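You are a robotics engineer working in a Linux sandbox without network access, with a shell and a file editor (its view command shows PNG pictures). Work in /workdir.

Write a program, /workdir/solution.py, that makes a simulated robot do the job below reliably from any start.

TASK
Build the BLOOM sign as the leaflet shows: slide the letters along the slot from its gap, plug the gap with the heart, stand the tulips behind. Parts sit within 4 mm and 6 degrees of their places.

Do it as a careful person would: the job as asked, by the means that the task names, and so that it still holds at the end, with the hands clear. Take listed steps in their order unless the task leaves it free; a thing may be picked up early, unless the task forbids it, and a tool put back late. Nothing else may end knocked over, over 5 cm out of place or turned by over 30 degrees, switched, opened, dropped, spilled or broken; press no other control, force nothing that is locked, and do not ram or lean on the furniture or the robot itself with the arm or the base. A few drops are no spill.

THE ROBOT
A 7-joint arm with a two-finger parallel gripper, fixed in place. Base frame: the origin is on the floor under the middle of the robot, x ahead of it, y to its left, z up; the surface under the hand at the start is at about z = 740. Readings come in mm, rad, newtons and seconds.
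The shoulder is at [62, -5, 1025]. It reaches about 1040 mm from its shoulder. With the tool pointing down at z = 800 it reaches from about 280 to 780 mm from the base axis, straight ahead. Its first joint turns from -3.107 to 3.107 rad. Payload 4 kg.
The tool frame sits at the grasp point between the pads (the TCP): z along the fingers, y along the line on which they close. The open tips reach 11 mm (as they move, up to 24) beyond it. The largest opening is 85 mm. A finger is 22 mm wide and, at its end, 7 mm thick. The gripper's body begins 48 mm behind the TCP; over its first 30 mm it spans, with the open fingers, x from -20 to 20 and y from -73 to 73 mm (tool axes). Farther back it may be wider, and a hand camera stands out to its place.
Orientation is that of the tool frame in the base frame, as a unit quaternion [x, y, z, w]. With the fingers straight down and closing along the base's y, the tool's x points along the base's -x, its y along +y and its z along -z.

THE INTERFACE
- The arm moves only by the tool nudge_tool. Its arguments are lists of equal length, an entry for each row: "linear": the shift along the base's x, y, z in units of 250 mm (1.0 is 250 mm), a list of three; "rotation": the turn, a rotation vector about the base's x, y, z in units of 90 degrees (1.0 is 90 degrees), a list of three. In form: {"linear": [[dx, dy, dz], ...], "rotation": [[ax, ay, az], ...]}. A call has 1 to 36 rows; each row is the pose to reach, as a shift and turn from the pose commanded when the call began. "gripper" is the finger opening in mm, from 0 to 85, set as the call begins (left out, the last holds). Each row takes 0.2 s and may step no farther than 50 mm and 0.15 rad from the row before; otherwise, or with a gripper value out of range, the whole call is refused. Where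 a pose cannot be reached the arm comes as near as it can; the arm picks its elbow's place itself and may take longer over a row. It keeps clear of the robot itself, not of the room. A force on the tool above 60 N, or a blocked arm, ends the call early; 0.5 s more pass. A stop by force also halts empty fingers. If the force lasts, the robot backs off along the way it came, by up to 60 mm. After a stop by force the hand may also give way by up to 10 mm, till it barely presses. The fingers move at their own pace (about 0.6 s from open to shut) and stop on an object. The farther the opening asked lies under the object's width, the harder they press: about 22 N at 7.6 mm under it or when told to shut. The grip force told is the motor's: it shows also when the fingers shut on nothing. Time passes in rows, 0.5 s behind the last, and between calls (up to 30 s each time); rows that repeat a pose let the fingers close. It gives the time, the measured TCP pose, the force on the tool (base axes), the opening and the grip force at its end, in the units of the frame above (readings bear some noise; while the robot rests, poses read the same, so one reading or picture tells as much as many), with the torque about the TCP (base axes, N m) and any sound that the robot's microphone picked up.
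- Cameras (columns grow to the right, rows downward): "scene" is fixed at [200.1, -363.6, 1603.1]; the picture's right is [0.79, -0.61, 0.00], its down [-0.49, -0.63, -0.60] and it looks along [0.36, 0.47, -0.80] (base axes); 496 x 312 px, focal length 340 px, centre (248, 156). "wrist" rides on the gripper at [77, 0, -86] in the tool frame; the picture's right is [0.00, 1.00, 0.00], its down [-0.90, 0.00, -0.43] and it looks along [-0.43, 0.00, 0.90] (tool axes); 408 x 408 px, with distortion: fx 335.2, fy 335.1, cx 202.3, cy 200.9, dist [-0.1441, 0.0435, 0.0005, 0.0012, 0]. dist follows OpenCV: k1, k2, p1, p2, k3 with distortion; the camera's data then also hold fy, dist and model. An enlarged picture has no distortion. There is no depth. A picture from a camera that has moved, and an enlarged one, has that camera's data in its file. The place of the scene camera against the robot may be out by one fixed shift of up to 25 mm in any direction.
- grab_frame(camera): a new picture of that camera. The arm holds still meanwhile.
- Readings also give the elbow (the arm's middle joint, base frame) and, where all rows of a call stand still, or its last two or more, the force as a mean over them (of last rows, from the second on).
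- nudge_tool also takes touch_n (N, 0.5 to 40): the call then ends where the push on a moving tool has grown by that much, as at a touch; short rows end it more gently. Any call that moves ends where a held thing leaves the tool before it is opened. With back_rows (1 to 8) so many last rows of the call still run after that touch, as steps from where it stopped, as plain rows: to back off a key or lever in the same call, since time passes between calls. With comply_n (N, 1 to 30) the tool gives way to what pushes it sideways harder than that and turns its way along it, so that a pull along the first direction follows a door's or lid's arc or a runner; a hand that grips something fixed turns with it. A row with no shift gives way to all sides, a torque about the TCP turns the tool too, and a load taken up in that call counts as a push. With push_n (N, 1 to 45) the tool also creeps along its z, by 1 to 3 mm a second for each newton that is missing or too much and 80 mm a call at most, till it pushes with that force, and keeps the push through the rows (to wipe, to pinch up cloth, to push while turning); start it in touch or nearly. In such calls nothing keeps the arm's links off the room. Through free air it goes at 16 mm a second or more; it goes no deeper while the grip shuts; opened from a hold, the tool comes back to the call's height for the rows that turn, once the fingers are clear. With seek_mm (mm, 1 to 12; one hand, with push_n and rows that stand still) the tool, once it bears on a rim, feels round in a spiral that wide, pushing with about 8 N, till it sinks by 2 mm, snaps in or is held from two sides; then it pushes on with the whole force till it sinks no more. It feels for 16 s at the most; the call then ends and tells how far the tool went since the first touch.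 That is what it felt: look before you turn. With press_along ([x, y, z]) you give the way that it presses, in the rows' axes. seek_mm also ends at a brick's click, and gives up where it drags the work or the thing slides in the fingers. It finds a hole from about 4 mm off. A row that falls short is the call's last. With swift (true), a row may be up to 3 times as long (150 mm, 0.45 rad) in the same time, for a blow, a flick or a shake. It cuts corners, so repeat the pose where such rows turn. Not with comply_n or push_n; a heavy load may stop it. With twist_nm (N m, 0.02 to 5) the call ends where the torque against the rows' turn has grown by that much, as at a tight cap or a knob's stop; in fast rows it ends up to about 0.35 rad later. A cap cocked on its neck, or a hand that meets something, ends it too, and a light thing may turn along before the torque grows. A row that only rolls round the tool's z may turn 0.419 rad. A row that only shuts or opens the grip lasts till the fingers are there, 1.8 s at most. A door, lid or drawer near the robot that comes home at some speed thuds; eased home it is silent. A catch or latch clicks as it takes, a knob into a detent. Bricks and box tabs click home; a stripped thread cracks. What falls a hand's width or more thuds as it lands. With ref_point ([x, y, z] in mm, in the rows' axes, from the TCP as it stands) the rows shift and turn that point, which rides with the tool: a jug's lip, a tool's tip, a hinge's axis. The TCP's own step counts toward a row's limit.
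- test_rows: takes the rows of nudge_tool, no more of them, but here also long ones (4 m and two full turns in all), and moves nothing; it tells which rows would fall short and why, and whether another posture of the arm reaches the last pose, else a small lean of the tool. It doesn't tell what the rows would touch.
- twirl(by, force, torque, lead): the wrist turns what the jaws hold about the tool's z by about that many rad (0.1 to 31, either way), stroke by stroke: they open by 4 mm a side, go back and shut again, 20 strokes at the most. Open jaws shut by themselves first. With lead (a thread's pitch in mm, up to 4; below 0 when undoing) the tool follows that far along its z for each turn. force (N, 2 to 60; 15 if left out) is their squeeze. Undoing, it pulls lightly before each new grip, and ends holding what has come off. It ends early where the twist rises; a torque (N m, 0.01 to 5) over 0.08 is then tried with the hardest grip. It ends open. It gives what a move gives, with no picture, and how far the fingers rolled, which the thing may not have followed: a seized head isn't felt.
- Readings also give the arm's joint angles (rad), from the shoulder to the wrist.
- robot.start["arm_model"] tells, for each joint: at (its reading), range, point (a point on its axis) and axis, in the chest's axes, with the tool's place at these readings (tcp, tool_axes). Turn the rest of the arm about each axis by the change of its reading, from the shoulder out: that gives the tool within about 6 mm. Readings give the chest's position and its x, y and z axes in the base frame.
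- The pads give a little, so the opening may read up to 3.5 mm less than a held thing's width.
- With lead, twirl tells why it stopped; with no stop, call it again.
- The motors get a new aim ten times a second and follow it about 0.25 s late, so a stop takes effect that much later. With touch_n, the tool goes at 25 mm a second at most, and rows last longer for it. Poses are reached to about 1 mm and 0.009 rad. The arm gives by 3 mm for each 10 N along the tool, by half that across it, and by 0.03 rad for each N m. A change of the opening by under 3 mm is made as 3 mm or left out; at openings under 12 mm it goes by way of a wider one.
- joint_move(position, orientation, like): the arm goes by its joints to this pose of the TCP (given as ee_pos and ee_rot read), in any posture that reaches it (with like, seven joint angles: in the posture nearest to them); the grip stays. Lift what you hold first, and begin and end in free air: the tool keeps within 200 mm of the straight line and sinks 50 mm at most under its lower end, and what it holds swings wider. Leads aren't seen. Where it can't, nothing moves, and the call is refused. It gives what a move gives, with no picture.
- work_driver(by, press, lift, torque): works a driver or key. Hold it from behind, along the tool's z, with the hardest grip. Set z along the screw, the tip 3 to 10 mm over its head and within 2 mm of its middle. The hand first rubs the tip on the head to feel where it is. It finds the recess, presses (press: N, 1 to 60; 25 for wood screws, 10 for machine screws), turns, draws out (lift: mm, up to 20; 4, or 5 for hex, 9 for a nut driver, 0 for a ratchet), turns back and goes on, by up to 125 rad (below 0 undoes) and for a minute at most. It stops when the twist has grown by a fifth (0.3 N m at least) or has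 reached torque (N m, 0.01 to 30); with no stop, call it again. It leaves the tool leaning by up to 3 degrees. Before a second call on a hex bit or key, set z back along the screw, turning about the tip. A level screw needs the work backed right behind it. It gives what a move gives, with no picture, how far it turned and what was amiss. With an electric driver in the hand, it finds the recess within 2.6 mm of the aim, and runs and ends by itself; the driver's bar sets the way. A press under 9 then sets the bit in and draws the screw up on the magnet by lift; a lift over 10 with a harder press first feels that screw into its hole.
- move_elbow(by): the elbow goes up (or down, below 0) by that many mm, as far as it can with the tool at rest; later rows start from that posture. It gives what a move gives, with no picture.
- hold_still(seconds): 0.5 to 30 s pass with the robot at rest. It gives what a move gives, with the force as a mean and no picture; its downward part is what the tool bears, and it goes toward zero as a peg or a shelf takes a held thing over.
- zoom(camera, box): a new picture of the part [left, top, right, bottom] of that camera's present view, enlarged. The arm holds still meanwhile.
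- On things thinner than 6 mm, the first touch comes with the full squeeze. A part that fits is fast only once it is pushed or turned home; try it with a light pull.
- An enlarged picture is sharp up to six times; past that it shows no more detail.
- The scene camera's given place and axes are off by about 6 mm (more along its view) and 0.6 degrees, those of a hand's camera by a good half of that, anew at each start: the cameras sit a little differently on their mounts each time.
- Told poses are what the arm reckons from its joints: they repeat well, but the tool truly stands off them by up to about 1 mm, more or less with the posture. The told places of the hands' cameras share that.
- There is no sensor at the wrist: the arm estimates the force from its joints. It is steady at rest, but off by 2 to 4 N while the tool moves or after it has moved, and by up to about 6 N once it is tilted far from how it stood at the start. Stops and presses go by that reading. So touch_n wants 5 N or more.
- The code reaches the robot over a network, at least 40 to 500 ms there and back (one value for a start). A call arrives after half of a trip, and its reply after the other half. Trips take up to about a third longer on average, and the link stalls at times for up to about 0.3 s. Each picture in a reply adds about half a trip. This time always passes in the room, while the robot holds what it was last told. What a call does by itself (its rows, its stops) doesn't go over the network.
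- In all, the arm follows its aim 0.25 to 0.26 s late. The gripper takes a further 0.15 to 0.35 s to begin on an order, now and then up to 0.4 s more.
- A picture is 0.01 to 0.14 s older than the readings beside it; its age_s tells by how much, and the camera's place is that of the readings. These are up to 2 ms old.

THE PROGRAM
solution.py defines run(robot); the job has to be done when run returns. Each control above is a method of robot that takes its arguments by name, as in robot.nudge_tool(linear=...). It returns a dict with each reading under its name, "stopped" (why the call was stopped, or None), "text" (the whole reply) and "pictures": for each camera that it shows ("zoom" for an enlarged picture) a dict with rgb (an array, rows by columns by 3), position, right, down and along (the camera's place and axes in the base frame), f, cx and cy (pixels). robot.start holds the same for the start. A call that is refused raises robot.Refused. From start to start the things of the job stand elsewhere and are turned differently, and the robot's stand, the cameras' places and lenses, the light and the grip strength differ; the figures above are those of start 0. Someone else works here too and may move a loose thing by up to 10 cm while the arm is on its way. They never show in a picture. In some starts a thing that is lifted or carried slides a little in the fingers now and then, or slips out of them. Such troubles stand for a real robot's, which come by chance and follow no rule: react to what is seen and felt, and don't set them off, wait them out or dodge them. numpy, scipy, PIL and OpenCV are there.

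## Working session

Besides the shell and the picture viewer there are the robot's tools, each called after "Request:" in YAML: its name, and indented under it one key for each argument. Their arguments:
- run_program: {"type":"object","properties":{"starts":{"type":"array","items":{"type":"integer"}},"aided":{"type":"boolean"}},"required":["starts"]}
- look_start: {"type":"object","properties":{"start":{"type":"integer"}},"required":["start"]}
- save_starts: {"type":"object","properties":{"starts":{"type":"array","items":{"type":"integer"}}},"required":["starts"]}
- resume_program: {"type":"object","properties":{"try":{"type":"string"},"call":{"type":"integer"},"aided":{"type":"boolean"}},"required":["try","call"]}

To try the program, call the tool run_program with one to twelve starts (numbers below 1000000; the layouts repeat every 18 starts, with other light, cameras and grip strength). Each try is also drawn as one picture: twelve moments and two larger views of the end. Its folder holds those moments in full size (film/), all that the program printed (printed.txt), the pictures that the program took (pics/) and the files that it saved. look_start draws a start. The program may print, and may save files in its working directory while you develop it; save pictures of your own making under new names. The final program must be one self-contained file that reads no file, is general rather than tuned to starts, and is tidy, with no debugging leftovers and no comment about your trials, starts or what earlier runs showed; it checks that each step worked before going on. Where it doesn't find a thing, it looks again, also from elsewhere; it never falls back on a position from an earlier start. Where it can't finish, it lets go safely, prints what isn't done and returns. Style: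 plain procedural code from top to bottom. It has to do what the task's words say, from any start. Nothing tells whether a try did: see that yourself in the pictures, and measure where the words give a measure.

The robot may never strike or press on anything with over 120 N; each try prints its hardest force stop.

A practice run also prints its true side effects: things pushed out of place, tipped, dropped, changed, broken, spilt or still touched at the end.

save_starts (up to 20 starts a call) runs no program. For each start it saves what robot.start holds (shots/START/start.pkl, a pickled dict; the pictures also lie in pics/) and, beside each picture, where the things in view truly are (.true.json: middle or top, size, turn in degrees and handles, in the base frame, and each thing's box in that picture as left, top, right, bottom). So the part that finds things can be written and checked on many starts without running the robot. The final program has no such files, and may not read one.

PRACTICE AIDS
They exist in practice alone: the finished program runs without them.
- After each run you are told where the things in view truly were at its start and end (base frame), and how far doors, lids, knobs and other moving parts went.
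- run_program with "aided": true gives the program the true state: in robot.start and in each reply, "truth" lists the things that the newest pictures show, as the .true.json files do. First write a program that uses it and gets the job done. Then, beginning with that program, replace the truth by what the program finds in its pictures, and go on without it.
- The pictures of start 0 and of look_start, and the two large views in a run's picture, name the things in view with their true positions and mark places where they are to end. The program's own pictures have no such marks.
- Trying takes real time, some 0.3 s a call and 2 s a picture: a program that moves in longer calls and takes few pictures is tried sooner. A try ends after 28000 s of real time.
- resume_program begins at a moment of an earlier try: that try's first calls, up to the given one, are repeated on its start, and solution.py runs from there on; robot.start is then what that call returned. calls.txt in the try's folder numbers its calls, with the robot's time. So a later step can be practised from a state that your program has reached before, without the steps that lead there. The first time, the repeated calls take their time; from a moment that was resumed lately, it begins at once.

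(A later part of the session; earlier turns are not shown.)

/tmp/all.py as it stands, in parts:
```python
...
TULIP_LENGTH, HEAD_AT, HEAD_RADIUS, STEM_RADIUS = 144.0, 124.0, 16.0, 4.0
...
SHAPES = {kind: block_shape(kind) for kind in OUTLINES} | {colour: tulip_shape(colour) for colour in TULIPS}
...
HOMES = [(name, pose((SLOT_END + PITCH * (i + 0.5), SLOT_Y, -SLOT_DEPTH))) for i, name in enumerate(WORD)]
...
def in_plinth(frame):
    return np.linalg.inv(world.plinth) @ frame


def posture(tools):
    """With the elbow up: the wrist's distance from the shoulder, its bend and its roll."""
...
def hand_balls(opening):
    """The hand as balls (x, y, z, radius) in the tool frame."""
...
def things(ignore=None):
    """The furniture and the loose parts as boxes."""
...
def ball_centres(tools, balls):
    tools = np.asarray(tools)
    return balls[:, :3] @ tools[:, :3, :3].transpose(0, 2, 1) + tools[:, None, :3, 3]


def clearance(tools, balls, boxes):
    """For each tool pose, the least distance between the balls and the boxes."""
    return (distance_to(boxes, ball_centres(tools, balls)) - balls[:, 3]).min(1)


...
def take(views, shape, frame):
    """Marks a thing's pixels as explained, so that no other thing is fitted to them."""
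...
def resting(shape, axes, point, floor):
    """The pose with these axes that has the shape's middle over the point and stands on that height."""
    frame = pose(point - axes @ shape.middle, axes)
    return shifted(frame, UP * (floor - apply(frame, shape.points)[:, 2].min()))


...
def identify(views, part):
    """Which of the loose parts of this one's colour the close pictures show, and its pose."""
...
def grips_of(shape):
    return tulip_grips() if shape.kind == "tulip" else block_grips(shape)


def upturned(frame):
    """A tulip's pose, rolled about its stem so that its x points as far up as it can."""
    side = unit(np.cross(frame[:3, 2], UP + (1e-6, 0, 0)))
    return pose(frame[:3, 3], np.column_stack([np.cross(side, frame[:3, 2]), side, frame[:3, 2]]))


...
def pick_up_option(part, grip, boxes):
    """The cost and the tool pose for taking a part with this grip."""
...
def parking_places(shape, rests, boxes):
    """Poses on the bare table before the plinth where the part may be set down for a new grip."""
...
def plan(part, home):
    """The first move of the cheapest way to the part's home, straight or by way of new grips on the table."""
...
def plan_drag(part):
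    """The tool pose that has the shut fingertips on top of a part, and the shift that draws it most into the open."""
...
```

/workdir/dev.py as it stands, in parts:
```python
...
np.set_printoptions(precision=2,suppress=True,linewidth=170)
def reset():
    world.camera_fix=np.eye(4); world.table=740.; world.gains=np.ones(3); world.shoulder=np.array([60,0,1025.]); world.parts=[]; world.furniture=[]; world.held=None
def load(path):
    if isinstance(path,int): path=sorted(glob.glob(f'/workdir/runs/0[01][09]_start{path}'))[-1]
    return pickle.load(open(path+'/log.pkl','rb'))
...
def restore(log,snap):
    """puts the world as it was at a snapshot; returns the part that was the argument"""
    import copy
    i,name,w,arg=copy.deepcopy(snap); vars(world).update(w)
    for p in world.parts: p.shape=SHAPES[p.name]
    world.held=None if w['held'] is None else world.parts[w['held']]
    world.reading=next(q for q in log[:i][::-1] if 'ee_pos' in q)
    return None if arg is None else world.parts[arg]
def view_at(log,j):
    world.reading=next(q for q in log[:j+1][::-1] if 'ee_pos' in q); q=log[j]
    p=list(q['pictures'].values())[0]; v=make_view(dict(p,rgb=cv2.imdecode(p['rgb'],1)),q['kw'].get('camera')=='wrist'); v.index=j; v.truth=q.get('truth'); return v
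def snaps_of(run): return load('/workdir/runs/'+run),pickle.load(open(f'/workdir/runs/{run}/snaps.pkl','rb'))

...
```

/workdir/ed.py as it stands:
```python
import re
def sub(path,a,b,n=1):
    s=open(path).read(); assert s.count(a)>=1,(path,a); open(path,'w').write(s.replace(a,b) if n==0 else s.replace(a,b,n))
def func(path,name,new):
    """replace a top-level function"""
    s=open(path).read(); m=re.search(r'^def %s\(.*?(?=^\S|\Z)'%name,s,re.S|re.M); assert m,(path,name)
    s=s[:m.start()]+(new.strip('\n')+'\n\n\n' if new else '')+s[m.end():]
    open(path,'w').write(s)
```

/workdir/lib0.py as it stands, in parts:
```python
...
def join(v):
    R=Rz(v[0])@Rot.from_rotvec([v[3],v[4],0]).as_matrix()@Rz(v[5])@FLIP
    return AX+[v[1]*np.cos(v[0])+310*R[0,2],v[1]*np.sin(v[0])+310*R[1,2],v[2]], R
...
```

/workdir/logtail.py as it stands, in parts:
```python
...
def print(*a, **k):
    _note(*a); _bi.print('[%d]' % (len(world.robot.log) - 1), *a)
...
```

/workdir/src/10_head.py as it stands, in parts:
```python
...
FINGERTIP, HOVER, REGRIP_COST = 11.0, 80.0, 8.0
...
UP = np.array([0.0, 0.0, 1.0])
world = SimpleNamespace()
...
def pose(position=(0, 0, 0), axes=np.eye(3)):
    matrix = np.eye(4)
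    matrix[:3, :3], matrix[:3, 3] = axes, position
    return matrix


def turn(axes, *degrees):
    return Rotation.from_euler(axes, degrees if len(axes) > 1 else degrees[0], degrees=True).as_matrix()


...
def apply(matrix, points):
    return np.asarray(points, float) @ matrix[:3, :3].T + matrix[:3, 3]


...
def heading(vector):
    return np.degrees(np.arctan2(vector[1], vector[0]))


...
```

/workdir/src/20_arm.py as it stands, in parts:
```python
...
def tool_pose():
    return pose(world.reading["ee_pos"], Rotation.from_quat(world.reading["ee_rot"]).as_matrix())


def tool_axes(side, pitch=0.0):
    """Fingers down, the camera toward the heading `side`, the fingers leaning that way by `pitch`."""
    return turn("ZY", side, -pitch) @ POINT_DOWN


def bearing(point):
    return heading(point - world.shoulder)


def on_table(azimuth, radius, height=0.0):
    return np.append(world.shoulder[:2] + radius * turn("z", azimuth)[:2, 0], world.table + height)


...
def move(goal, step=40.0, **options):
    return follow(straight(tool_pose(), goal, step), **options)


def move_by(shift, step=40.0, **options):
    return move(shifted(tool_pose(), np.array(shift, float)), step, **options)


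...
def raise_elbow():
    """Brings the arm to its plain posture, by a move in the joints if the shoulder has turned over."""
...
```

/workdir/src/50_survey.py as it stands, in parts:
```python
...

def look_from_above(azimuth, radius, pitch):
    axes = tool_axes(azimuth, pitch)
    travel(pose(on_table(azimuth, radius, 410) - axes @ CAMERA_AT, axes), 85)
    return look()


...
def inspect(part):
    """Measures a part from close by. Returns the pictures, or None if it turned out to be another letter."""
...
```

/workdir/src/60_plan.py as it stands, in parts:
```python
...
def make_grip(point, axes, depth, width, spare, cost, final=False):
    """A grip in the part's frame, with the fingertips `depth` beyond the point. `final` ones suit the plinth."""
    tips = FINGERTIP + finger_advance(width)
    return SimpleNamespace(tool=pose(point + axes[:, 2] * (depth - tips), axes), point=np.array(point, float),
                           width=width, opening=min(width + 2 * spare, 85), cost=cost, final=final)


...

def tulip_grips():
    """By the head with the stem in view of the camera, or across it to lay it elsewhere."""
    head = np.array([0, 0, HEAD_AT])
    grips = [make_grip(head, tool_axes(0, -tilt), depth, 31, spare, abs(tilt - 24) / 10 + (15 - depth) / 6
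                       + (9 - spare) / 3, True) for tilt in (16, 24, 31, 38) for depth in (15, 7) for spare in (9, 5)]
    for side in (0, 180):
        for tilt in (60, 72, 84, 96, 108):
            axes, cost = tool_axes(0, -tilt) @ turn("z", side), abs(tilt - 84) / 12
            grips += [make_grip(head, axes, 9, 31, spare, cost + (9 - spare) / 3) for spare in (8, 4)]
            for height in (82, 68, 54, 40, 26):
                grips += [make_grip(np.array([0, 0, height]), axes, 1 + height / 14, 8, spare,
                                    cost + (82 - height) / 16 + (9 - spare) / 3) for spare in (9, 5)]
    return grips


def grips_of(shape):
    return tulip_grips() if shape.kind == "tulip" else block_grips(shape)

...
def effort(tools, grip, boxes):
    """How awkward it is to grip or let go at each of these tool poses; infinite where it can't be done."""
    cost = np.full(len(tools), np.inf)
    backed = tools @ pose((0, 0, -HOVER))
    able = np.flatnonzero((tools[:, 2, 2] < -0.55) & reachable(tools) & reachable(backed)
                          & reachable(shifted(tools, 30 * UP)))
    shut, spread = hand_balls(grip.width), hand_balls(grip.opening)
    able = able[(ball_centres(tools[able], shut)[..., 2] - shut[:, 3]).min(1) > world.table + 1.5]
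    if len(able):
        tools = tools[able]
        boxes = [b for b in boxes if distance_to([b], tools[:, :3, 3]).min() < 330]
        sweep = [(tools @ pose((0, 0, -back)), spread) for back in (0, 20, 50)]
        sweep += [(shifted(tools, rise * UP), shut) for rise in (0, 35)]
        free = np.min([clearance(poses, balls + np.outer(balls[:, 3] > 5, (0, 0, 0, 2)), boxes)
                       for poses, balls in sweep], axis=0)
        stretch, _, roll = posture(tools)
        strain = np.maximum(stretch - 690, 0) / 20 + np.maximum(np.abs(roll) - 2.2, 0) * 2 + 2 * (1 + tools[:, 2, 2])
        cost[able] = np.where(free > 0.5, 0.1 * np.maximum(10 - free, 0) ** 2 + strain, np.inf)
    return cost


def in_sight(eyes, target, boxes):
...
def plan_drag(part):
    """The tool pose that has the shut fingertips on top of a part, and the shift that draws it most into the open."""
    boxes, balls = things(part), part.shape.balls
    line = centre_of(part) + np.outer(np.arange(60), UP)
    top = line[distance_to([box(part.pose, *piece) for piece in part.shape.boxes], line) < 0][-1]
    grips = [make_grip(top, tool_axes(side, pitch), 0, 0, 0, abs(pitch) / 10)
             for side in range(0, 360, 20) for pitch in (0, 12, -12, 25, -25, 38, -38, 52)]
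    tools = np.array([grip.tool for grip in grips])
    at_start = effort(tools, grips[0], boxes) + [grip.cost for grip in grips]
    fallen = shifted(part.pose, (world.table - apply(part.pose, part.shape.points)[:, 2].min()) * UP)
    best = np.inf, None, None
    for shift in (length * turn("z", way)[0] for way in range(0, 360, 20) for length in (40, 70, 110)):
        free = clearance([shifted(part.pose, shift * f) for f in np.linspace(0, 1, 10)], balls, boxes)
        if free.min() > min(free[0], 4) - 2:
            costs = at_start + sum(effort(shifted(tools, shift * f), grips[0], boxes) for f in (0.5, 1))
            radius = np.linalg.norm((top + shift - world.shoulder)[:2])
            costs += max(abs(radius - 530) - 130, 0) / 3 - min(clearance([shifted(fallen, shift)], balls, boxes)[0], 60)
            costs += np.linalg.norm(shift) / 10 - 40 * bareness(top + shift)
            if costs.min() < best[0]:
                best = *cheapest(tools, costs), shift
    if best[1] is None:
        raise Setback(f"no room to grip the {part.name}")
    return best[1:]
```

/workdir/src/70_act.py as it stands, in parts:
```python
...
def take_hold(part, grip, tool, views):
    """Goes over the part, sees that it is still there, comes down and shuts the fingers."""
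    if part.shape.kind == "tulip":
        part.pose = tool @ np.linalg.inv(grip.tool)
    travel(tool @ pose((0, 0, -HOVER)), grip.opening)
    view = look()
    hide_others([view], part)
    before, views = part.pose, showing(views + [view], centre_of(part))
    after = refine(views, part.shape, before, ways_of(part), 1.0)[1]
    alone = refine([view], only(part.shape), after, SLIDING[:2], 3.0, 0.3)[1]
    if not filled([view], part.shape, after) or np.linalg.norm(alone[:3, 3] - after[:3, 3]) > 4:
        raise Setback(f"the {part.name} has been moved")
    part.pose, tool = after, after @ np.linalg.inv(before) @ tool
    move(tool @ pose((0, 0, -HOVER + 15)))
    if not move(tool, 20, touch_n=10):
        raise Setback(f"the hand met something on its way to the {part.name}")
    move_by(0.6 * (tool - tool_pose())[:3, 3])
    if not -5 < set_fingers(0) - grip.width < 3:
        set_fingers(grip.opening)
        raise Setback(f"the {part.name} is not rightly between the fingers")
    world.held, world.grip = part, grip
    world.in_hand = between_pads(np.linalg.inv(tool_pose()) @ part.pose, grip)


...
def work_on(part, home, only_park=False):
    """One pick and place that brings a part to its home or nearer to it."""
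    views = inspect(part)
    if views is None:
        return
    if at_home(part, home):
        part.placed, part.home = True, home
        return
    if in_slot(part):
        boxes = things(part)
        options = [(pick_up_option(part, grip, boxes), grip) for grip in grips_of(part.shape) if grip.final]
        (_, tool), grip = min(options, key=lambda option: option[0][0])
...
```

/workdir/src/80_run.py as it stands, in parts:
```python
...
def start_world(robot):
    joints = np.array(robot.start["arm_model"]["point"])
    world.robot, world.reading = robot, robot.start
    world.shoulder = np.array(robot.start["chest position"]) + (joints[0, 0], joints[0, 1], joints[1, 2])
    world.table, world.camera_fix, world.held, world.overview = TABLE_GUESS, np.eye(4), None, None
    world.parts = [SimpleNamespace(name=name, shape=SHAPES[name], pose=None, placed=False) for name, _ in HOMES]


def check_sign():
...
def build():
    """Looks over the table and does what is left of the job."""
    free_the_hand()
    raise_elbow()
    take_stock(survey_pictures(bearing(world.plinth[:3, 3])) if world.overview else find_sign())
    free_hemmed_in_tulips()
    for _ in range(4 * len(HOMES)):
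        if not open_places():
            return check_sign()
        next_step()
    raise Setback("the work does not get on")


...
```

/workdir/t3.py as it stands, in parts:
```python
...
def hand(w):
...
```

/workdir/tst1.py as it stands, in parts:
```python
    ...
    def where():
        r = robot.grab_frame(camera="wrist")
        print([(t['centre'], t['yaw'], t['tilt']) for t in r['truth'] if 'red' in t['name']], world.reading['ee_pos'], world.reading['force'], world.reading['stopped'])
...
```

View /workdir/v/a.png

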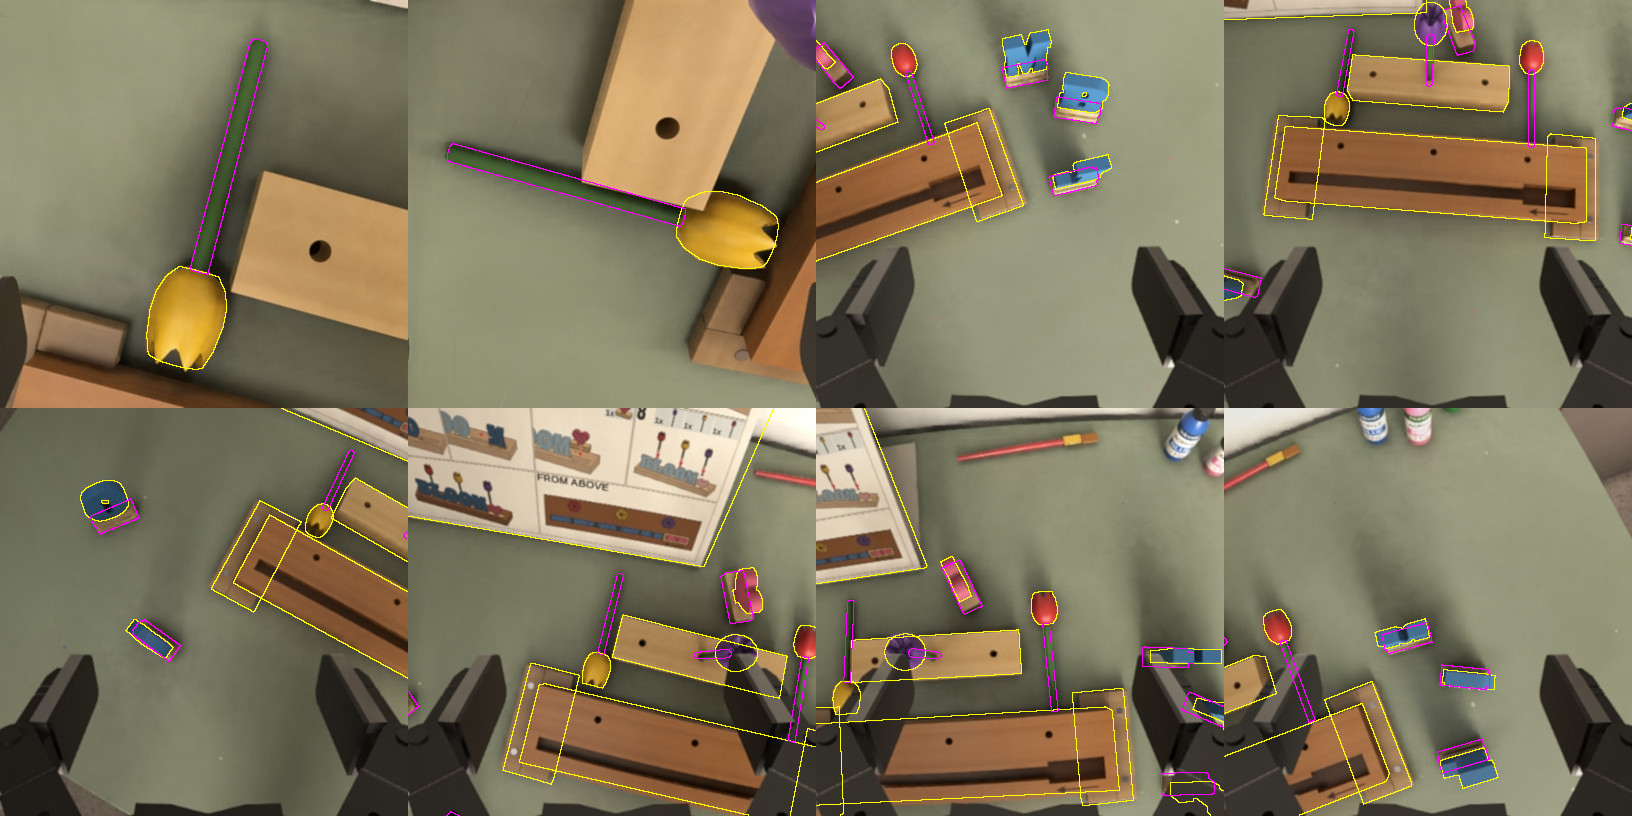

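```bash
cd /workdir && cat > t41.py <<'E'
exec(open("dev.py").read())
def show(run,k):
    log,S=snaps_of(run)
    sn=[s for s in S if s[1]=='inspect' and s[2]['parts'][s[3]].name=='yellow'][k]
    part=restore(log,sn)
    idx=[j for j in range(sn[0],min(sn[0]+9,len(log))) if log[j]['call']=='zoom' and log[j]['tag']=='inspect'][:2]
    V=[view_at(log,j) for j in idx]
    w,f=identify(V,part); part.pose=f
    world.overview=[view_at(log,j) for j in range(sn[0]) if log[j]['call']=='grab_frame' and log[j]['tag']=='survey_pictures'][:11]
    print(run,'shoulder',world.shoulder,'leaflet',in_plinth(world.furniture[-1][0])[:3,3], heading(in_plinth(world.furniture[-1][0])[:3,0]),'tip',in_plinth(part.pose)[:3,3])
    boxes=things(part); G=grips_of(part.shape)
    names=['plinth','cl','cr','rack','leaf']
    for g in G:
        if g.final or g.opening>20: continue
        c,t=pick_up_option(part,g,boxes)
        t=(upturned(part.pose)@g.tool)[None]
        balls=hand_balls(g.opening)
        fr=[min(clearance(t@pose((0,0,-b)),balls + np.outer(balls[:, 3] > 5, (0, 0, 0, 2)),[bx])[0] for b in (0,20,50)) for bx in boxes]
        i=int(np.argmin(fr))
        if g.point[2]<60: print(g.point[2],t[0,:3,2].round(2),t[0,:3,0].round(1),'cost %.1f'%c,'post',np.round(posture(t[0]),2),np.round(posture(t[0]@pose((0,0,-HOVER))),2),'free %.1f'%fr[i],(names+['part']*30)[i], 'tab %.1f'%((ball_centres(t,hand_balls(8))[0,:,2]-hand_balls(8)[:,3]).min()-world.table))
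    print(len(parking_places(part.shape,part.shape.rests[:3],boxes)))
    return log
log=show('022_start18',0)
for j in range(350,366):
    if 'ee_pos' in log[j]: print(j,log[j]['call'],log[j]['ee_pos'],log[j]['joint angles'], log[j]['text'][:300] if j==364 else '')
E
python t41.py; grep -n yellow runs/015_start0/notes.txt
```

```text
022_start18 shoulder [  60.1   -0.2 1024.8] leaflet [-243.44  292.67  104.82] 3.0 tip [-127.68  199.87  -26.8 ]
54.0 [ 0.41  0.   -0.91] [0.9 0.  0.4] cost inf post [567.39   0.41  -0.56] [544.54   0.48  -0.53] free -5.5 rack tab -0.0
40.0 [ 0.41  0.   -0.91] [0.9 0.  0.4] cost inf post [580.3    0.44  -0.52] [557.12   0.51  -0.51] free -6.0 rack tab -0.6
26.0 [ 0.41  0.   -0.91] [0.9 0.  0.4] cost inf post [593.23   0.47  -0.49] [569.73   0.54  -0.48] free -5.5 rack tab -1.1
54.0 [ 0.21  0.   -0.98] [1.  0.  0.2] cost inf post [631.46   0.81  -0.31] [626.08   0.92  -0.31] free -1.5 rack tab 1.4
40.0 [ 0.21  0.   -0.98] [1.  0.  0.2] cost inf post [644.64   0.85  -0.3 ] [638.95   0.96  -0.3 ] free -1.6 rack tab 1.0
26.0 [ 0.21  0.   -0.98] [1.  0.  0.2] cost inf post [657.83   0.89  -0.29] [651.85   0.99  -0.29] free 2.2 rack tab 0.5
54.0 [ 0.  0. -1.] [1. 0. 0.] cost inf post [698.16   1.27  -0.24] [708.65   1.44  -0.24] free -1.4 rack tab 3.1
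40.0 [ 0.  0. -1.] [1. 0. 0.] cost inf post [711.61   1.35  -0.24] [721.86   1.53  -0.24] free 1.9 rack tab 2.6
26.0 [ 0.  0. -1.] [1. 0. 0.] cost inf post [725.09   1.45  -0.23] [735.1    1.71  -0.23] free 8.5 leaf tab 2.2
54.0 [-0.21 -0.   -0.98] [ 1.   0.  -0.2] cost inf post [764.26   1.83  -0.23] [788.87   1.93  -0.23] free -1.4 rack tab 1.5
40.0 [-0.21 -0.   -0.98] [ 1.   0.  -0.2] cost inf post [778.01   1.83  -0.22] [802.44   1.93  -0.22] free -7.9 leaf tab 1.0
26.0 [-0.21 -0.   -0.98] [ 1.   0.  -0.2] cost inf post [791.77   1.83  -0.22] [816.03   1.93  -0.22] free -20.8 leaf tab 0.6
54.0 [-0.4  -0.   -0.91] [ 0.9  0.  -0.4] cost inf post [827.36   2.01  -0.22] [864.36   2.09  -0.22] free -21.8 leaf tab -0.0
40.0 [-0.4  -0.   -0.91] [ 0.9  0.  -0.4] cost inf post [841.39   2.01  -0.22] [878.28   2.09  -0.22] free -19.0 leaf tab -0.5
26.0 [-0.4  -0.   -0.91] [ 0.9  0.  -0.4] cost inf post [855.42   2.01  -0.22] [892.21   2.09  -0.22] free -27.5 leaf tab -1.0
54.0 [ 0.41  0.   -0.91] [-0.9 -0.  -0.4] cost inf post [567.39   0.41   2.59] [544.54   0.48   2.61] free -5.5 rack tab -0.0
40.0 [ 0.41  0.   -0.91] [-0.9 -0.  -0.4] cost inf post [580.3    0.44   2.62] [557.12   0.51   2.63] free -6.0 rack tab -0.6
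26.0 [ 0.41  0.   -0.91] [-0.9 -0.  -0.4] cost inf post [593.23   0.47   2.65] [569.73   0.54   2.66] free -5.5 rack tab -1.1
54.0 [ 0.21  0.   -0.98] [-1.  -0.  -0.2] cost inf post [631.46   0.81   2.83] [626.08   0.92   2.83] free -1.5 rack tab 1.4
40.0 [ 0.21  0.   -0.98] [-1.  -0.  -0.2] cost inf post [644.64   0.85   2.84] [638.95   0.96   2.84] free -1.6 rack tab 1.0
26.0 [ 0.21  0.   -0.98] [-1.  -0.  -0.2] cost inf post [657.83   0.89   2.85] [651.85   0.99   2.85] free 2.2 rack tab 0.5
54.0 [ 0.  0. -1.] [-1. -0. -0.] cost inf post [698.16   1.27   2.9 ] [708.65   1.44   2.9 ] free -1.4 rack tab 3.1
40.0 [ 0.  0. -1.] [-1. -0. -0.] cost inf post [711.61   1.35   2.91] [721.86   1.53   2.91] free 1.9 rack tab 2.6
26.0 [ 0.  0. -1.] [-1. -0. -0.] cost inf post [725.09   1.45   2.91] [735.1    1.71   2.91] free 9.8 rack tab 2.2
54.0 [-0.21 -0.   -0.98] [-1.  -0.   0.2] cost inf post [764.26   1.83   2.91] [788.87   1.93   2.91] free -1.4 rack tab 1.5
40.0 [-0.21 -0.   -0.98] [-1.  -0.   0.2] cost inf post [778.01   1.83   2.92] [802.44   1.93   2.92] free 2.8 rack tab 1.0
26.0 [-0.21 -0.   -0.98] [-1.  -0.   0.2] cost inf post [791.77   1.83   2.92] [816.03   1.93   2.92] free 12.9 leaf tab 0.6
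54.0 [-0.4  -0.   -0.91] [-0.9 -0.   0.4] cost inf post [827.36   2.01   2.92] [864.36   2.09   2.92] free -1.4 rack tab -0.0
40.0 [-0.4  -0.   -0.91] [-0.9 -0.   0.4] cost inf post [841.39   2.01   2.92] [878.28   2.09   2.92] free 1.5 leaf tab -0.5
26.0 [-0.4  -0.   -0.91] [-0.9 -0.   0.4] cost inf post [855.42   2.01   2.93] [892.21   2.09   2.93] free -11.6 leaf tab -1.0
53
350 nudge_tool [467.7, -144.3, 1036.0] [0.937, -0.161, 1.169, 2.124, 0.36, 0.524, -0.326] 
352 nudge_tool [373.1, -297.6, 1036.2] [0.611, -0.195, 1.215, 2.126, 0.485, 0.552, -0.459] 
354 nudge_tool [537.3, -406.8, 1035.2] [1.752, -0.555, 2.135, 1.611, 0.85, 0.712, -0.621] 
356 nudge_tool [638.1, -240.1, 1035.7] [2.044, -0.574, 2.087, 1.611, 0.892, 0.738, -0.651] 
358 nudge_tool [684.4, -49.5, 1035.9] [2.335, -0.59, 2.046, 1.618, 0.932, 0.749, -0.679] 
360 nudge_tool [669.1, 146.4, 1035.1] [2.642, -0.609, 2.009, 1.616, 0.974, 0.775, -0.714] 
362 nudge_tool [593.8, 327.1, 1035.9] [2.943, -0.628, 1.969, 1.611, 1.004, 0.806, -0.728] 
364 nudge_tool [524.1, 420.5, 1035.1] [3.058, -0.874, 1.597, 1.618, 1.333, 1.094, -0.892] time_s: 776.7
ee_pos: [524.1, 420.5, 1035.1]
ee_rot: [0.889, 0.344, 0.279, -0.112]
force: [0.8, 1.6, 0.0]
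ft_torque: [-0.19, 0.11, -0.21]
gripper_width: 85.2
grasp_force: 0.1
joint angles: [3.058, -0.874, 1.597, 1.618, 1.333, 1.094, -0.892]
elbow: [378.0, -15.1, 1300.0]
out of reach, approached as f
365 nudge_tool [524.4, 419.4, 1070.7] [3.054, -0.838, 1.559, 1.545, 1.269, 1.15, -0.822] 
2:[60] take_stock B L O O M heart red yellow purple
3:[70] take_hold yellow w 31.6 s 124 tilt 12
4:[73] sight_load yellow moved [-8.7, 1.1, 21.1] turned 10 err[0.6, -1.8, -9.4] tilt 74.5/84
16:Setback: the yellow is not where it was
18:[309] take_stock B* L* O* O* M* heart* red yellow purple*
22:Setback: the yellow is not where it was
28:Not done: yellow
```

```bash
cd /workdir && cat > t42.py <<'E'
exec(open("dev.py").read())
for r in sorted(glob.glob('runs/02[12]_*')):
    log=load(r); Q=[(j,q['joint angles'],q['tag'],q['ee_pos']) for j,q in enumerate(log) if 'joint angles' in q]
    A=np.array([q[1] for q in Q]); 
    print(r[5:],'q2min %.2f'%A[:,1].min(),'q1 %.2f %.2f'%(A[:,0].min(),A[:,0].max()),'|q3| %.2f'%np.abs(A[:,2]).max(),'|q5| %.2f'%np.abs(A[:,4]).max(),'|q7| %.2f'%np.abs(A[:,6]).max(),'n(q2<0)',(A[:,1]<0).sum(), 'n(|q3|>1)',(np.abs(A[:,2])>1).sum())
log=load('runs/022_start18')
for j in list(range(1,24))+list(range(337,352)):
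    q=log[j]
    if 'ee_pos' in q: print(j,q['call'][:6],q['tag'][:8],np.round(q['ee_pos']),np.round(q['joint angles'],2),np.round(q['elbow']))
E
python t42.py
```

```text
021_start1 q2min -0.10 q1 -1.92 0.08 |q3| 1.10 |q5| 1.17 |q7| 2.59 n(q2<0) 21 n(|q3|>1) 4
021_start11 q2min -0.06 q1 -2.10 0.15 |q3| 0.94 |q5| 1.01 |q7| 2.63 n(q2<0) 6 n(|q3|>1) 0
021_start13 q2min -0.07 q1 -0.48 1.21 |q3| 0.90 |q5| 1.01 |q7| 2.77 n(q2<0) 6 n(|q3|>1) 0
021_start14 q2min -0.05 q1 -1.13 0.71 |q3| 0.91 |q5| 1.00 |q7| 2.59 n(q2<0) 11 n(|q3|>1) 0
021_start17 q2min -0.09 q1 -1.37 0.20 |q3| 1.15 |q5| 1.17 |q7| 2.67 n(q2<0) 6 n(|q3|>1) 2
021_start20 q2min -0.12 q1 -0.58 1.38 |q3| 1.47 |q5| 1.25 |q7| 2.78 n(q2<0) 6 n(|q3|>1) 92
021_start3 q2min -0.04 q1 -2.20 -0.20 |q3| 1.03 |q5| 1.05 |q7| 2.41 n(q2<0) 11 n(|q3|>1) 4
021_start30 q2min -0.03 q1 -1.60 0.57 |q3| 0.94 |q5| 1.06 |q7| 2.44 n(q2<0) 6 n(|q3|>1) 0
021_start8 q2min -0.05 q1 -0.71 1.04 |q3| 0.69 |q5| 0.84 |q7| 2.79 n(q2<0) 6 n(|q3|>1) 0
021_start9 q2min -0.05 q1 -1.21 0.71 |q3| 1.70 |q5| 0.86 |q7| 3.02 n(q2<0) 11 n(|q3|>1) 1
022_start18 q2min -0.89 q1 -0.88 3.06 |q3| 2.24 |q5| 1.36 |q7| 2.96 n(q2<0) 87 n(|q3|>1) 66
022_start19 q2min -0.04 q1 -2.18 -0.24 |q3| 1.12 |q5| 1.13 |q7| 2.33 n(q2<0) 6 n(|q3|>1) 7
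022_start22 q2min -0.78 q1 -0.67 2.18 |q3| 1.38 |q5| 0.93 |q7| 2.40 n(q2<0) 8 n(|q3|>1) 2
022_start23 q2min -0.06 q1 -0.52 1.17 |q3| 0.96 |q5| 1.02 |q7| 2.61 n(q2<0) 6 n(|q3|>1) 0
022_start24 q2min -0.04 q1 -2.21 -0.31 |q3| 0.98 |q5| 0.92 |q7| 2.39 n(q2<0) 6 n(|q3|>1) 0
022_start25 q2min -0.04 q1 -0.98 1.14 |q3| 0.83 |q5| 0.96 |q7| 2.65 n(q2<0) 6 n(|q3|>1) 0
022_start27 q2min -0.03 q1 -1.20 0.54 |q3| 0.95 |q5| 0.80 |q7| 2.42 n(q2<0) 6 n(|q3|>1) 0
022_start28 q2min -0.03 q1 -1.03 0.48 |q3| 1.07 |q5| 1.00 |q7| 2.42 n(q2<0) 6 n(|q3|>1) 1
022_start33 q2min -0.03 q1 -1.30 0.34 |q3| 1.20 |q5| 1.08 |q7| 2.43 n(q2<0) 6 n(|q3|>1) 7
022_start34 q2min -0.04 q1 -0.74 1.51 |q3| 0.99 |q5| 1.12 |q7| 2.61 n(q2<0) 6 n(|q3|>1) 0
1 move_e  [ 460.   12. 1036.] [-0.39  0.28 -0.55  1.61  0.15  1.29  2.96] [ 163.  -49. 1430.]
3 nudge_ survey_p [ 374. -297. 1036.] [-0.67 -0.03  0.09  2.1  -0.01  0.5   0.01] [  46.    4. 1445.]
5 nudge_ survey_p [ 468. -142. 1036.] [-0.45 -0.02 -0.12  2.09  0.01  0.5  -0.01] [  47.    0. 1445.]
7 nudge_ survey_p [ 491.   35. 1036.] [-0.24 -0.02 -0.3   2.09 -0.03  0.5   0.03] [  47.   -3. 1445.]
9 nudge_ survey_p [ 439.  207. 1036.] [-0.02 -0.02 -0.5   2.09 -0.04  0.5   0.05] [  48.   -6. 1445.]
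11 nudge_ survey_p [ 322.  344. 1036.] [ 0.2  -0.02 -0.69  2.08 -0.06  0.5   0.08] [  51.   -9. 1445.]
13 nudge_ survey_p [ 465.  478. 1035.] [ 0.51  0.44 -0.52  1.58  0.45  0.59 -0.35] [ 219.   82. 1406.]
15 nudge_ survey_p [ 593.  329. 1036.] [ 0.25  0.43 -0.44  1.58  0.37  0.58 -0.29] [ 229.   37. 1408.]
17 nudge_ survey_p [ 668.  148. 1036.] [ 0.    0.42 -0.34  1.58  0.3   0.57 -0.23] [ 228.   -6. 1411.]
19 nudge_ survey_p [ 684.  -46. 1036.] [-0.27  0.41 -0.29  1.58  0.25  0.56 -0.2 ] [ 218.  -50. 1411.]
21 nudge_ survey_p [ 640. -238. 1036.] [-0.54  0.4  -0.21  1.58  0.15  0.56 -0.12] [ 198.  -89. 1412.]
23 nudge_ survey_p [ 538. -405. 1035.] [-0.78  0.39 -0.1   1.59  0.08  0.55 -0.06] [ 171. -117. 1413.]
337 nudge_ inspect [694. 160. 889.] [ 0.6   0.74  0.61  1.52 -0.73  0.64  0.57] [ 300.  156. 1333.]
339 nudge_ inspect [734. 126. 886.] [ 0.34  1.16  0.88  0.55 -0.87  1.64 -1.24] [ 428.  121. 1188.]
341 nudge_  [734. 127. 886.] [ 0.34  1.16  0.88  0.55 -0.87  1.64 -1.24] [ 428.  121. 1188.]
342 nudge_  [736. 120. 966.] [ 0.18  1.18  0.83  0.12 -0.89  1.9  -1.43] [ 445.   63. 1183.]
343 move_e  [736. 120. 966.] [ 0.18  1.18  0.83  0.12 -0.89  1.9  -1.43] [ 445.   63. 1182.]
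344 nudge_ survey_p [ 324.  342. 1036.] [ 1.58 -0.06  0.65  2.12  0.06  0.5  -0.05] [  67.  -21. 1445.]
346 nudge_ survey_p [ 440.  206. 1037.] [ 1.42 -0.09  0.88  2.12  0.16  0.5  -0.14] [  63.  -32. 1444.]
348 nudge_ survey_p [ 491.   34. 1036.] [ 1.19 -0.11  1.04  2.12  0.26  0.51 -0.24] [  53.  -41. 1444.]
350 nudge_ survey_p [ 468. -144. 1036.] [ 0.94 -0.16  1.17  2.12  0.36  0.52 -0.33] [  31.  -55. 1441.]
```

```bash
cd /workdir && cat t35.py; cat > t43.py <<'E'
exec(open("dev.py").read())
rng=np.random.default_rng(int(sys.argv[1])); N=int(sys.argv[2]); res=[]
runs=['022_start18','022_start19','022_start25','022_start27','022_start33','022_start34']
bareness=lambda spot: 1.0 if apply(np.linalg.inv(world.plinth),spot)[1]<200 else 0.3
for r in runs:
    log,S=snaps_of(r); sn=[s for s in S if s[1]=='inspect'][0]; out=[]
    for k in range(N):
        restore(log,sn); part=world.parts[7]; home=HOMES[7][1]
        rack=world.furniture[3][0]
        while True:
            c=apply(rack,[rng.choice([-1,1])*rng.uniform(100,160),rng.uniform(-40,60),0])
            ax=turn('z',rng.uniform(0,360))@part.shape.rests[0]
            f=resting(part.shape,ax,c+ax@(part.shape.middle-[0,0,72]),world.table)
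            if 0<clearance([f],part.shape.balls,things(part))[0]<10: break
        part.pose=f; t=time.time(); st=plan(part,home); tag='g'
        if not np.isfinite(st.cost):
            try: plan_drag(part); tag='D'
            except Setback: tag='X'
        res.append(tag); out.append(tag if tag!='g' else '%.0f'%st.cost)
        if tag=='X': out[-1]+=str(np.round(np.r_[in_plinth(f)[:2,3],apply(in_plinth(f),part.shape.middle)[:2]]).astype(int).tolist())
    print(r,' '.join(out),'%.1fs'%(time.time()-t),flush=True)
print({k:res.count(k) for k in 'gDX'})
E
(python t43.py 1 10 > /tmp/a1 & python t43.py 2 10 > /tmp/a2; wait; cat /tmp/a1 /tmp/a2)
```

```text
exec(open("dev.py").read())
seed=int(sys.argv[1]); rng=np.random.default_rng(seed); N=int(sys.argv[2]); res=[]
def pts(shape,f):
    g=[]
    for c,s in shape.boxes:
        a=np.array(np.meshgrid(*[np.linspace(-x/2,x/2,max(2,int(x/7))) for x in s])).reshape(3,-1).T+c; g.append(a)
    return apply(f,np.vstack(g))
def drop(part):
    sh=part.shape; boxes=things(part)
    while True:
        spot=apply(world.plinth,(rng.uniform(-260,260),rng.uniform(-130,140),0)); yaw=turn('z',rng.uniform(0,360)); mode=rng.uniform()
        if mode<0.6:
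            rest=sh.rests[rng.choice(len(sh.rests),p=[.2,.3,.3,.08,.08,.04]) if sh.kind!='tulip' else 0]
            top=distance_to(world.furniture[:1],np.append(spot[:2],world.plinth[2,3]-1))<-0.5
            f=resting(sh,yaw@rest,spot+(0 if sh.kind!='tulip' else yaw@[-35,0,0]),world.plinth[2,3]+.2 if top else world.table); kind='top' if top else 'flat'
        else:
            rest=turn('x',rng.choice([-1,1])*rng.uniform(55,125)) if sh.kind!='tulip' else turn('y',-rng.uniform(65,105))
            f=resting(sh,yaw@rest,spot,world.table); kind='lean'
        P=pts(sh,f); d=distance_to(boxes,P).min()
        if kind=='lean':
            if -.5<d<1.5 and distance_to(boxes,P-2*UP).min()<d-1: return f,kind
        elif -.5<d<30: return f,kind
for n in range(N):
    s=int(rng.integers(18)); log=prep(s); world.overview=views_of(log,'survey'); world.furniture,poses=pickle.load(open(f'v/parts{s}.pkl','rb'))
    world.parts=new_parts(); k=int(rng.integers(9)); order=list(range(6))+list(6+rng.permutation(3))
    for j,i in enumerate(order): world.parts[i].pose=poses[i] if j>=k else world.plinth@HOMES[i][1]
    part=world.parts[order[k]]; home=HOMES[order[k]][1]; part.pose,kind=drop(part); p0=in_plinth(part.pose); c0=apply(p0,part.shape.middle); t=time.time(); out='';
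    for d in range(4):
        st=plan(part,home)
        if np.isfinite(st.cost): out+=f'ok {st.cost:.0f}'; break
        try: tool,shift=plan_drag(part)
        except Setback: out+='NODRAG'; break
        out+=f'drag{(world.plinth[:3,:3].T@shift)[:2].round()} '
        f=shifted(part.pose,shift); sh=part.shape
        if sh.kind=='tulip':
            ax=f[:3,2]; along=unit(ax*(1,1,0)); head=centre_of(part)+0.8*along*(shift@along)+0.5*(shift-along*(shift@along)); ax=unit((head-part.pose[:3,3])*(1,1,0))
            g=resting(sh,turn('z',heading(ax)+180)@sh.rests[0],head,world.table)
        else:
            rest=max(sh.rests,key=lambda r:r[2]@f[2,:3]); g=resting(sh,spin(spin_between(f[:3,:3]@rest[2],UP))@f[:3,:3],apply(f,sh.middle),world.table)
        part.pose=g if distance_to(things(part),pts(sh,g)).min()>-1 else f
    else: out+='FAIL'
    if 'drag' in out or 'ok' not in out: print(s,part.name,kind,c0.round(),p0[:3,2].round(1),out,f'{time.time()-t:.0f}s',flush=True)
    res.append('ok' in out)
print(np.mean(res))
022_start18 19 13 19 12 15 12 15 14 15 14 4.3s
022_start19 14 D 19 15 D 14 15 18 16 15 4.2s
022_start25 16 12 12 12 12 14 12 19 19 13 3.6s
022_start27 13 13 X[146, 77, 89, 185] 14 12 14 13 14 12 12 4.8s
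022_start33 19 17 24 15 16 20 16 18 19 14 4.7s
022_start34 16 13 13 17 14 14 16 13 3 13 4.1s
{'g': 57, 'D': 2, 'X': 1}
022_start18 17 15 14 5 14 8 19 4 12 16 4.2s
022_start19 14 16 D D 15 D 14 X[106, 74, 107, 197] 17 21 4.7s
022_start25 12 9 3 12 12 12 15 17 12 12 3.7s
022_start27 12 12 X[99, 212, 127, 93] 17 15 X[170, 123, 57, 170] 13 13 13 23 4.5s
022_start33 22 15 20 D 17 13 19 15 18 22 4.3s
022_start34 14 13 16 13 15 14 13 12 14 14 4.5s
{'g': 53, 'D': 4, 'X': 3}
```

```bash
cd /workdir && python - <<'E'
from ed import *
func('src/60_plan.py','tulip_grips','''
def tulip_grips():
    """By the head with the stem in view of the camera, or across it to lay it elsewhere."""
    head = np.array([0, 0, HEAD_AT])
    grips = [make_grip(head, tool_axes(0, -tilt), depth, 31, spare, abs(tilt - 24) / 10 + (15 - depth) / 6
                       + (9 - spare) / 3, True) for tilt in (16, 24, 31, 38) for depth in (15, 7) for spare in (9, 5)]
    for side in (0, 180):
        for lean in (-24, -12, -6, 0, 6, 12, 24):
            axes, cost = tool_axes(0, -84 - lean) @ turn("z", side), abs(lean) / 12
            grips += [make_grip(head, axes, depth, 31, spare, cost + (9 - spare) / 3 + (9 - depth) / 2)
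                      for depth, spare in ((9, 8), (9, 4), (5, 2.5))]
            for height in (82, 68, 54, 43, 33, 23):
                depth = 1 + height / 14 - abs(lean) / 10
                grips += [make_grip(np.array([0, 0, height]), axes, depth, 8, spare,
                                    cost + (82 - height) / 16 + (9 - spare) / 2.5) for spare in (9, 4) if depth > 1.3]
    return grips
''')
sub('src/60_plan.py','''        cost[able] = np.where(free > 0.5, 0.1 * np.maximum(10 - free, 0) ** 2 + strain, np.inf)
    return cost''','''        cost[able] = np.where(free > 0.5, 0.1 * np.maximum(10 - free, 0) ** 2 + strain, np.inf)
        for failed in world.failed_grips:
            cost[able] += 6 * (np.abs((tools - failed) * (50, 50, 50, 1)).max((1, 2)) < 8)
    return cost''')
sub('src/60_plan.py','''        if free.min() > min(free[0], 4) - 2:
            costs = at_start + sum(''','''        jam = max(min(free[0], 4) - 2 - free.min(), 0)
        if jam < 8:
            costs = at_start + 10 * jam + sum(''')
sub('src/60_plan.py','for length in (40, 70, 110)):','for length in (22, 40, 70, 110)):')
sub('src/70_act.py','''    if not move(tool, 20, touch_n=10):
        raise''','''    world.failed_grips.append(tool)
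    if not move(tool, 20, touch_n=10):
        raise''')
sub('src/70_act.py','''    world.held, world.grip = part, grip
''','''    world.failed_grips.pop()
    world.held, world.grip = part, grip
''')
sub('src/80_run.py','''    world.parts = [SimpleNamespace(name=name, shape=SHAPES[name], pose=None, placed=False) for name, _ in HOMES]
''','''    world.parts = [SimpleNamespace(name=name, shape=SHAPES[name], pose=None, placed=False) for name, _ in HOMES]
    world.failed_grips = []
''')
func('src/20_arm.py','raise_elbow','''
def untwist_arm():
    """Brings the arm to its plain posture by a move in the joints, if the shoulder has begun to turn over."""
    if world.reading["joint angles"][1] < -0.09 or abs(world.reading["joint angles"][0]) > 2.6:
        move_by((world.table + 330 - tool_pose()[2, 3]) * UP)
        azimuth = bearing(tool_pose()[:3, 3])
        world.reading = world.robot.joint_move(
            position=on_table(azimuth, 480, 330).tolist(), like=[np.radians(azimuth), 0.3, 0, 1.5, 0, 1.3, 0],
            orientation=Rotation.from_matrix(tool_axes(azimuth)).as_quat().tolist())
''')
sub('src/80_run.py','''    raise_elbow()
''','''    untwist_arm()
    world.reading = world.robot.move_elbow(by=300)
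''')
sub('src/50_survey.py','''def look_from_above(azimuth, radius, pitch):
''','''def look_from_above(azimuth, radius, pitch):
    untwist_arm()
''')
sub('src/70_act.py','''    views = inspect(part)
''','''    untwist_arm()
    views = inspect(part)
''')
sub('dev.py','def reset():','world.failed_grips=[]\ndef reset():')
E
cat > t44.py <<'E'
exec(open("dev.py").read())
log,S=snaps_of('022_start18')
for sn in [s for s in S if s[1]=='inspect' and s[2]['parts'][s[3]].name=='yellow']:
    part=restore(log,sn)
    idx=[j for j in range(sn[0],min(sn[0]+9,len(log))) if log[j]['call']=='zoom' and log[j]['tag']=='inspect'][:2]
    V=[view_at(log,j) for j in idx]
    w,f=identify(V,part); part.pose=f
    world.overview=[view_at(log,j) for j in range(sn[0]) if log[j]['call']=='grab_frame' and log[j]['tag']=='survey_pictures'][:11]
    st=plan(part,HOMES[7][1]); print(sn[0],'%.1f'%st.cost,st.grip.point,st.grip.opening,st.take[:3,2],end=' ')
    try: print(plan_drag(part)[1])
    except Setback: print('X')
E
(python t43.py 1 10 > /tmp/a1 & python t43.py 2 10 > /tmp/a2; wait; cat /tmp/a1 /tmp/a2; python t44.py)
```

```text
022_start18 18 13 17 12 15 12 15 14 13 14 10.5s
022_start19 14 20 18 15 19 14 15 18 16 15 9.8s
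022_start25 16 12 12 12 12 14 12 20 19 13 8.6s
022_start27 13 13 D 14 12 14 13 14 12 12 9.5s
022_start33 19 17 25 15 16 20 16 15 17 14 8.9s
022_start34 16 14 13 17 14 14 15 13 3 13 7.2s
{'g': 59, 'D': 1, 'X': 0}
022_start18 17 15 14 5 14 8 19 4 12 15 9.9s
022_start19 14 16 24 17 14 20 14 D 16 21 9.8s
022_start25 12 9 3 12 12 12 15 16 12 12 6.8s
022_start27 12 12 D 17 15 D 13 13 13 23 9.4s
022_start33 18 15 19 23 15 14 18 15 16 21 10.3s
022_start34 14 13 15 13 15 14 13 12 14 14 8.6s
{'g': 57, 'D': 3, 'X': 0}
Still running in the background as job /tmp/bash_jobs.1000/84db3d5fae71 (pid 6385).
```

```bash
cd /workdir && tail -12 /tmp/bash_jobs.1000/84db3d5fae71/stdout; cat /tmp/bash_jobs.1000/84db3d5fae71/stderr; for r in runs/022_*; do echo $r; grep -v 'take_hold\|take_stock\|set_down' $r/notes.txt | grep -v '^rims\|sign is built' | head -12 | cut -c1-130; done | sed -n '14,200p'
```

```text
022_start27 12 12 D 17 15 D 13 13 13 23 9.4s
022_start33 18 15 19 23 15 14 18 15 16 21 10.3s
022_start34 14 13 15 13 15 14 13 12 14 14 8.6s
{'g': 57, 'D': 3, 'X': 0}
61 16.8 [ 0.  0. 23.] 26 [ 0.11  0.   -0.99] [16.85 14.14  0.  ]
337 16.7 [ 0.  0. 23.] 26 [ 0.1   0.   -0.99] [16.85 14.14  0.  ]
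390 22.1 [ 0.  0. 33.] 26 [ 0.1   0.   -0.99] [16.85 14.14  0.  ]
419 inf [  0.   0. 124.] 49 [ 0.92  0.   -0.38] [16.85 14.14  0.  ]
472 16.8 [ 0.  0. 23.] 26 [ 0.1  0.  -1. ] [16.85 14.14  0.  ]
501 16.7 [ 0.  0. 23.] 26 [ 0.1   0.   -0.99] [16.85 14.14  0.  ]
554 inf [  0.   0. 124.] 49 [ 0.92  0.   -0.38] [16.85 14.14  0.  ]
583 21.9 [ 0.  0. 33.] 26 [ 0.11  0.   -0.99] [16.85 14.14  0.  ]
runs/022_start19
[60] survey_pictures search
[129] sight_load O moved [-0.0, -0.9, -1.2] turned 0 err[-0.2, -1.9, 2.8] tilt 0.2/0 dyaw -1.0
[138] lower_into short 1.5 F [0.2, 0.5, -0.3]
[291] confirm yellow err[-0.1, 2.5, 0.7] tilt 0.0/3
[322] sight_load purple moved [-2.6, -0.9, 1.5] turned 2 err[-2.3, -2.6, 0.5] tilt 1.7/0
runs/022_start22
[49] sight_load B moved [-0.0, -0.4, -3.2] turned 0 err[1.3, -1.3, 3.4] tilt 0.1/0 dyaw 0.9
[54] lower_into short 2.9 F [-0.5, 1.3, 2.3]
[58] slide_home end [-0.7, -0.5, 3.5]
[205] lower_into short 23.0 F [0.6, 2.5, 3.0]
[213] confirm purple err[2.9, -3.0, 0.3] tilt 0.0/3
runs/022_start23
[104] slide_home end [-2.3, 0.2, -0.8]
[241] confirm purple err[-0.7, -3.6, -0.1] tilt 0.0/3
runs/022_start24
[47] sight_load red moved [1.5, -0.6, -6.8] turned 0 err[0.3, -1.2, 5.4] tilt 84.4/86
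[68] lower_into short -2.1 F [-5.4, 1.2, 1.0]
[106] inspect O err[2.6, -0.1, 1.2] tilt 0.0/0 dyaw -1.2
[119] lower_into short 2.1 F [-2.4, 2.2, 2.2]
[123] slide_home end [1.1, -0.3, 2.5]
[173] lower_into short 17.2 F [-2.4, 1.4, -0.3]
[174] feel_into short -0.0
[202] lower_into short 17.7 F [-3.1, 1.1, 0.6]
[203] feel_into short 0.9
[230] confirm purple err[3.7, 1.0, 0.7] tilt 0.0/3
[245] sight_load yellow moved [-4.1, -3.0, -0.1] turned 2 err[1.4, 0.5, 1.4] tilt 2.2/1
[283] confirm red err[-0.6, 0.5, 0.7] tilt 0.0/3
runs/022_start25
[60] survey_pictures search
[137] lower_into short 1.5 F [0.1, -0.2, 0.1]
[240] sight_load purple moved [-4.0, -0.3, 0.5] turned 2 err[-1.5, 0.6, 1.0] tilt 2.1/0
[286] sight_load yellow moved [-0.4, -1.5, 1.9] turned 1 err[-0.6, 0.3, -3.2] tilt 84.3/85
runs/022_start27
[243] confirm red err[2.8, -0.0, 0.3] tilt 0.0/1
runs/022_start28
runs/022_start33
[72] slide_home end [-2.2, -0.0, -0.4]
[126] lower_into short 1.6 F [-1.4, -0.9, -0.2]
[130] slide_home end [0.4, 0.2, 2.0]
[150] lower_into short 1.6 F [-1.1, -1.1, 1.2]
[201] lower_into short 16.5 F [-0.6, 0.7, -0.5]
[202] feel_into short 0.8
[210] inspect purple err[2.7, 1.5, 0.4] tilt 1.3/2
[298] sight_tip moved [4.0, 0.7, -2.4] err[1.1, 0.4, 1.3] tilt 1.8/2
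runs/022_start34
[78] lower_into short 16.8 F [1.7, 0.4, 0.7]
[79] feel_into short 0.5
[108] slide_home end [-2.2, 0.2, -0.3]
[132] slide_home end [-3.7, -0.0, -0.8]
[263] sight_load yellow moved [-0.6, -2.1, 3.0] turned 1 err[-0.2, -1.1, -3.5] tilt 84.2/84
```

```bash
cd /workdir && python - <<'E'
from ed import *
sub('src/60_plan.py','''    able = able[(ball_centres(tools[able], shut)[..., 2] - shut[:, 3]).min(1) > world.table + 1.5]
''','''    low = (ball_centres(tools, shut)[..., 2] - shut[:, 3]).min(1) - world.table
    able = able[low[able] > 0.4]
''')
sub('src/60_plan.py','''        cost[able] = np.where(free > 0.5, 0.1 * np.maximum(10 - free, 0) ** 2 + strain, np.inf)
''','''        tight = 0.1 * np.maximum(10 - free, 0) ** 2 + 3 * np.maximum(1.7 - low[able], 0)
        cost[able] = np.where(free > 0.5, tight + strain, np.inf)
''')
E
cat > t45.py <<'E'
import glob,pickle,numpy as np
for r in sorted(glob.glob('/workdir/runs/0[12]*_start*')):
    try: log=pickle.load(open(r+'/log.pkl','rb'))
    except Exception: continue
    last={}; out=[]; hand=[]
    for j,q in enumerate(log):
        if 'ee_pos' in q: hand.append((j,np.array(q['ee_pos'])))
        for t in q.get('truth') or []:
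            n=t['name']; c=np.array(t['centre'],float)
            if n=='sign letter o': continue
            if n in last and np.linalg.norm(c-last[n][1])>8:
                near=min([np.linalg.norm(p-last[n][1]) for k,p in hand if k>=last[n][0]-8] or [999])
                if near>90: out.append(f'{n} {last[n][0]}->{j} {np.round(c-last[n][1])} near {near:.0f}')
            last[n]=(j,c)
    if out: print(r[14:],out)
E
python t45.py; python t44.py
```

```text
015_start16 ['purple wooden tulip 225->226 [-36. -31.  -4.] near 244', 'red wooden tulip 322->323 [28. -8. -6.] near 105']
021_start3 ['yellow wooden tulip 275->276 [  0.  19. -10.] near 126']
61 16.8 [ 0.  0. 23.] 26 [ 0.11  0.   -0.99] [16.85 14.14  0.  ]
337 17.0 [ 0.  0. 23.] 26 [ 0.1   0.   -0.99] [16.85 14.14  0.  ]
390 18.1 [ 0.  0. 23.] 26 [ 0.1   0.   -0.99] [16.85 14.14  0.  ]
419 19.5 [ 0.  0. 23.] 26 [ 0.09  0.   -1.  ] [16.85 14.14  0.  ]
472 16.8 [ 0.  0. 23.] 26 [ 0.1  0.  -1. ] [16.85 14.14  0.  ]
501 16.8 [ 0.  0. 23.] 26 [ 0.1   0.   -0.99] [16.85 14.14  0.  ]
554 26.7 [ 0.  0. 33.] 26 [ 0.1  0.  -1. ] [16.85 14.14  0.  ]
583 17.7 [ 0.  0. 23.] 26 [ 0.11  0.   -0.99] [16.85 14.14  0.  ]
```

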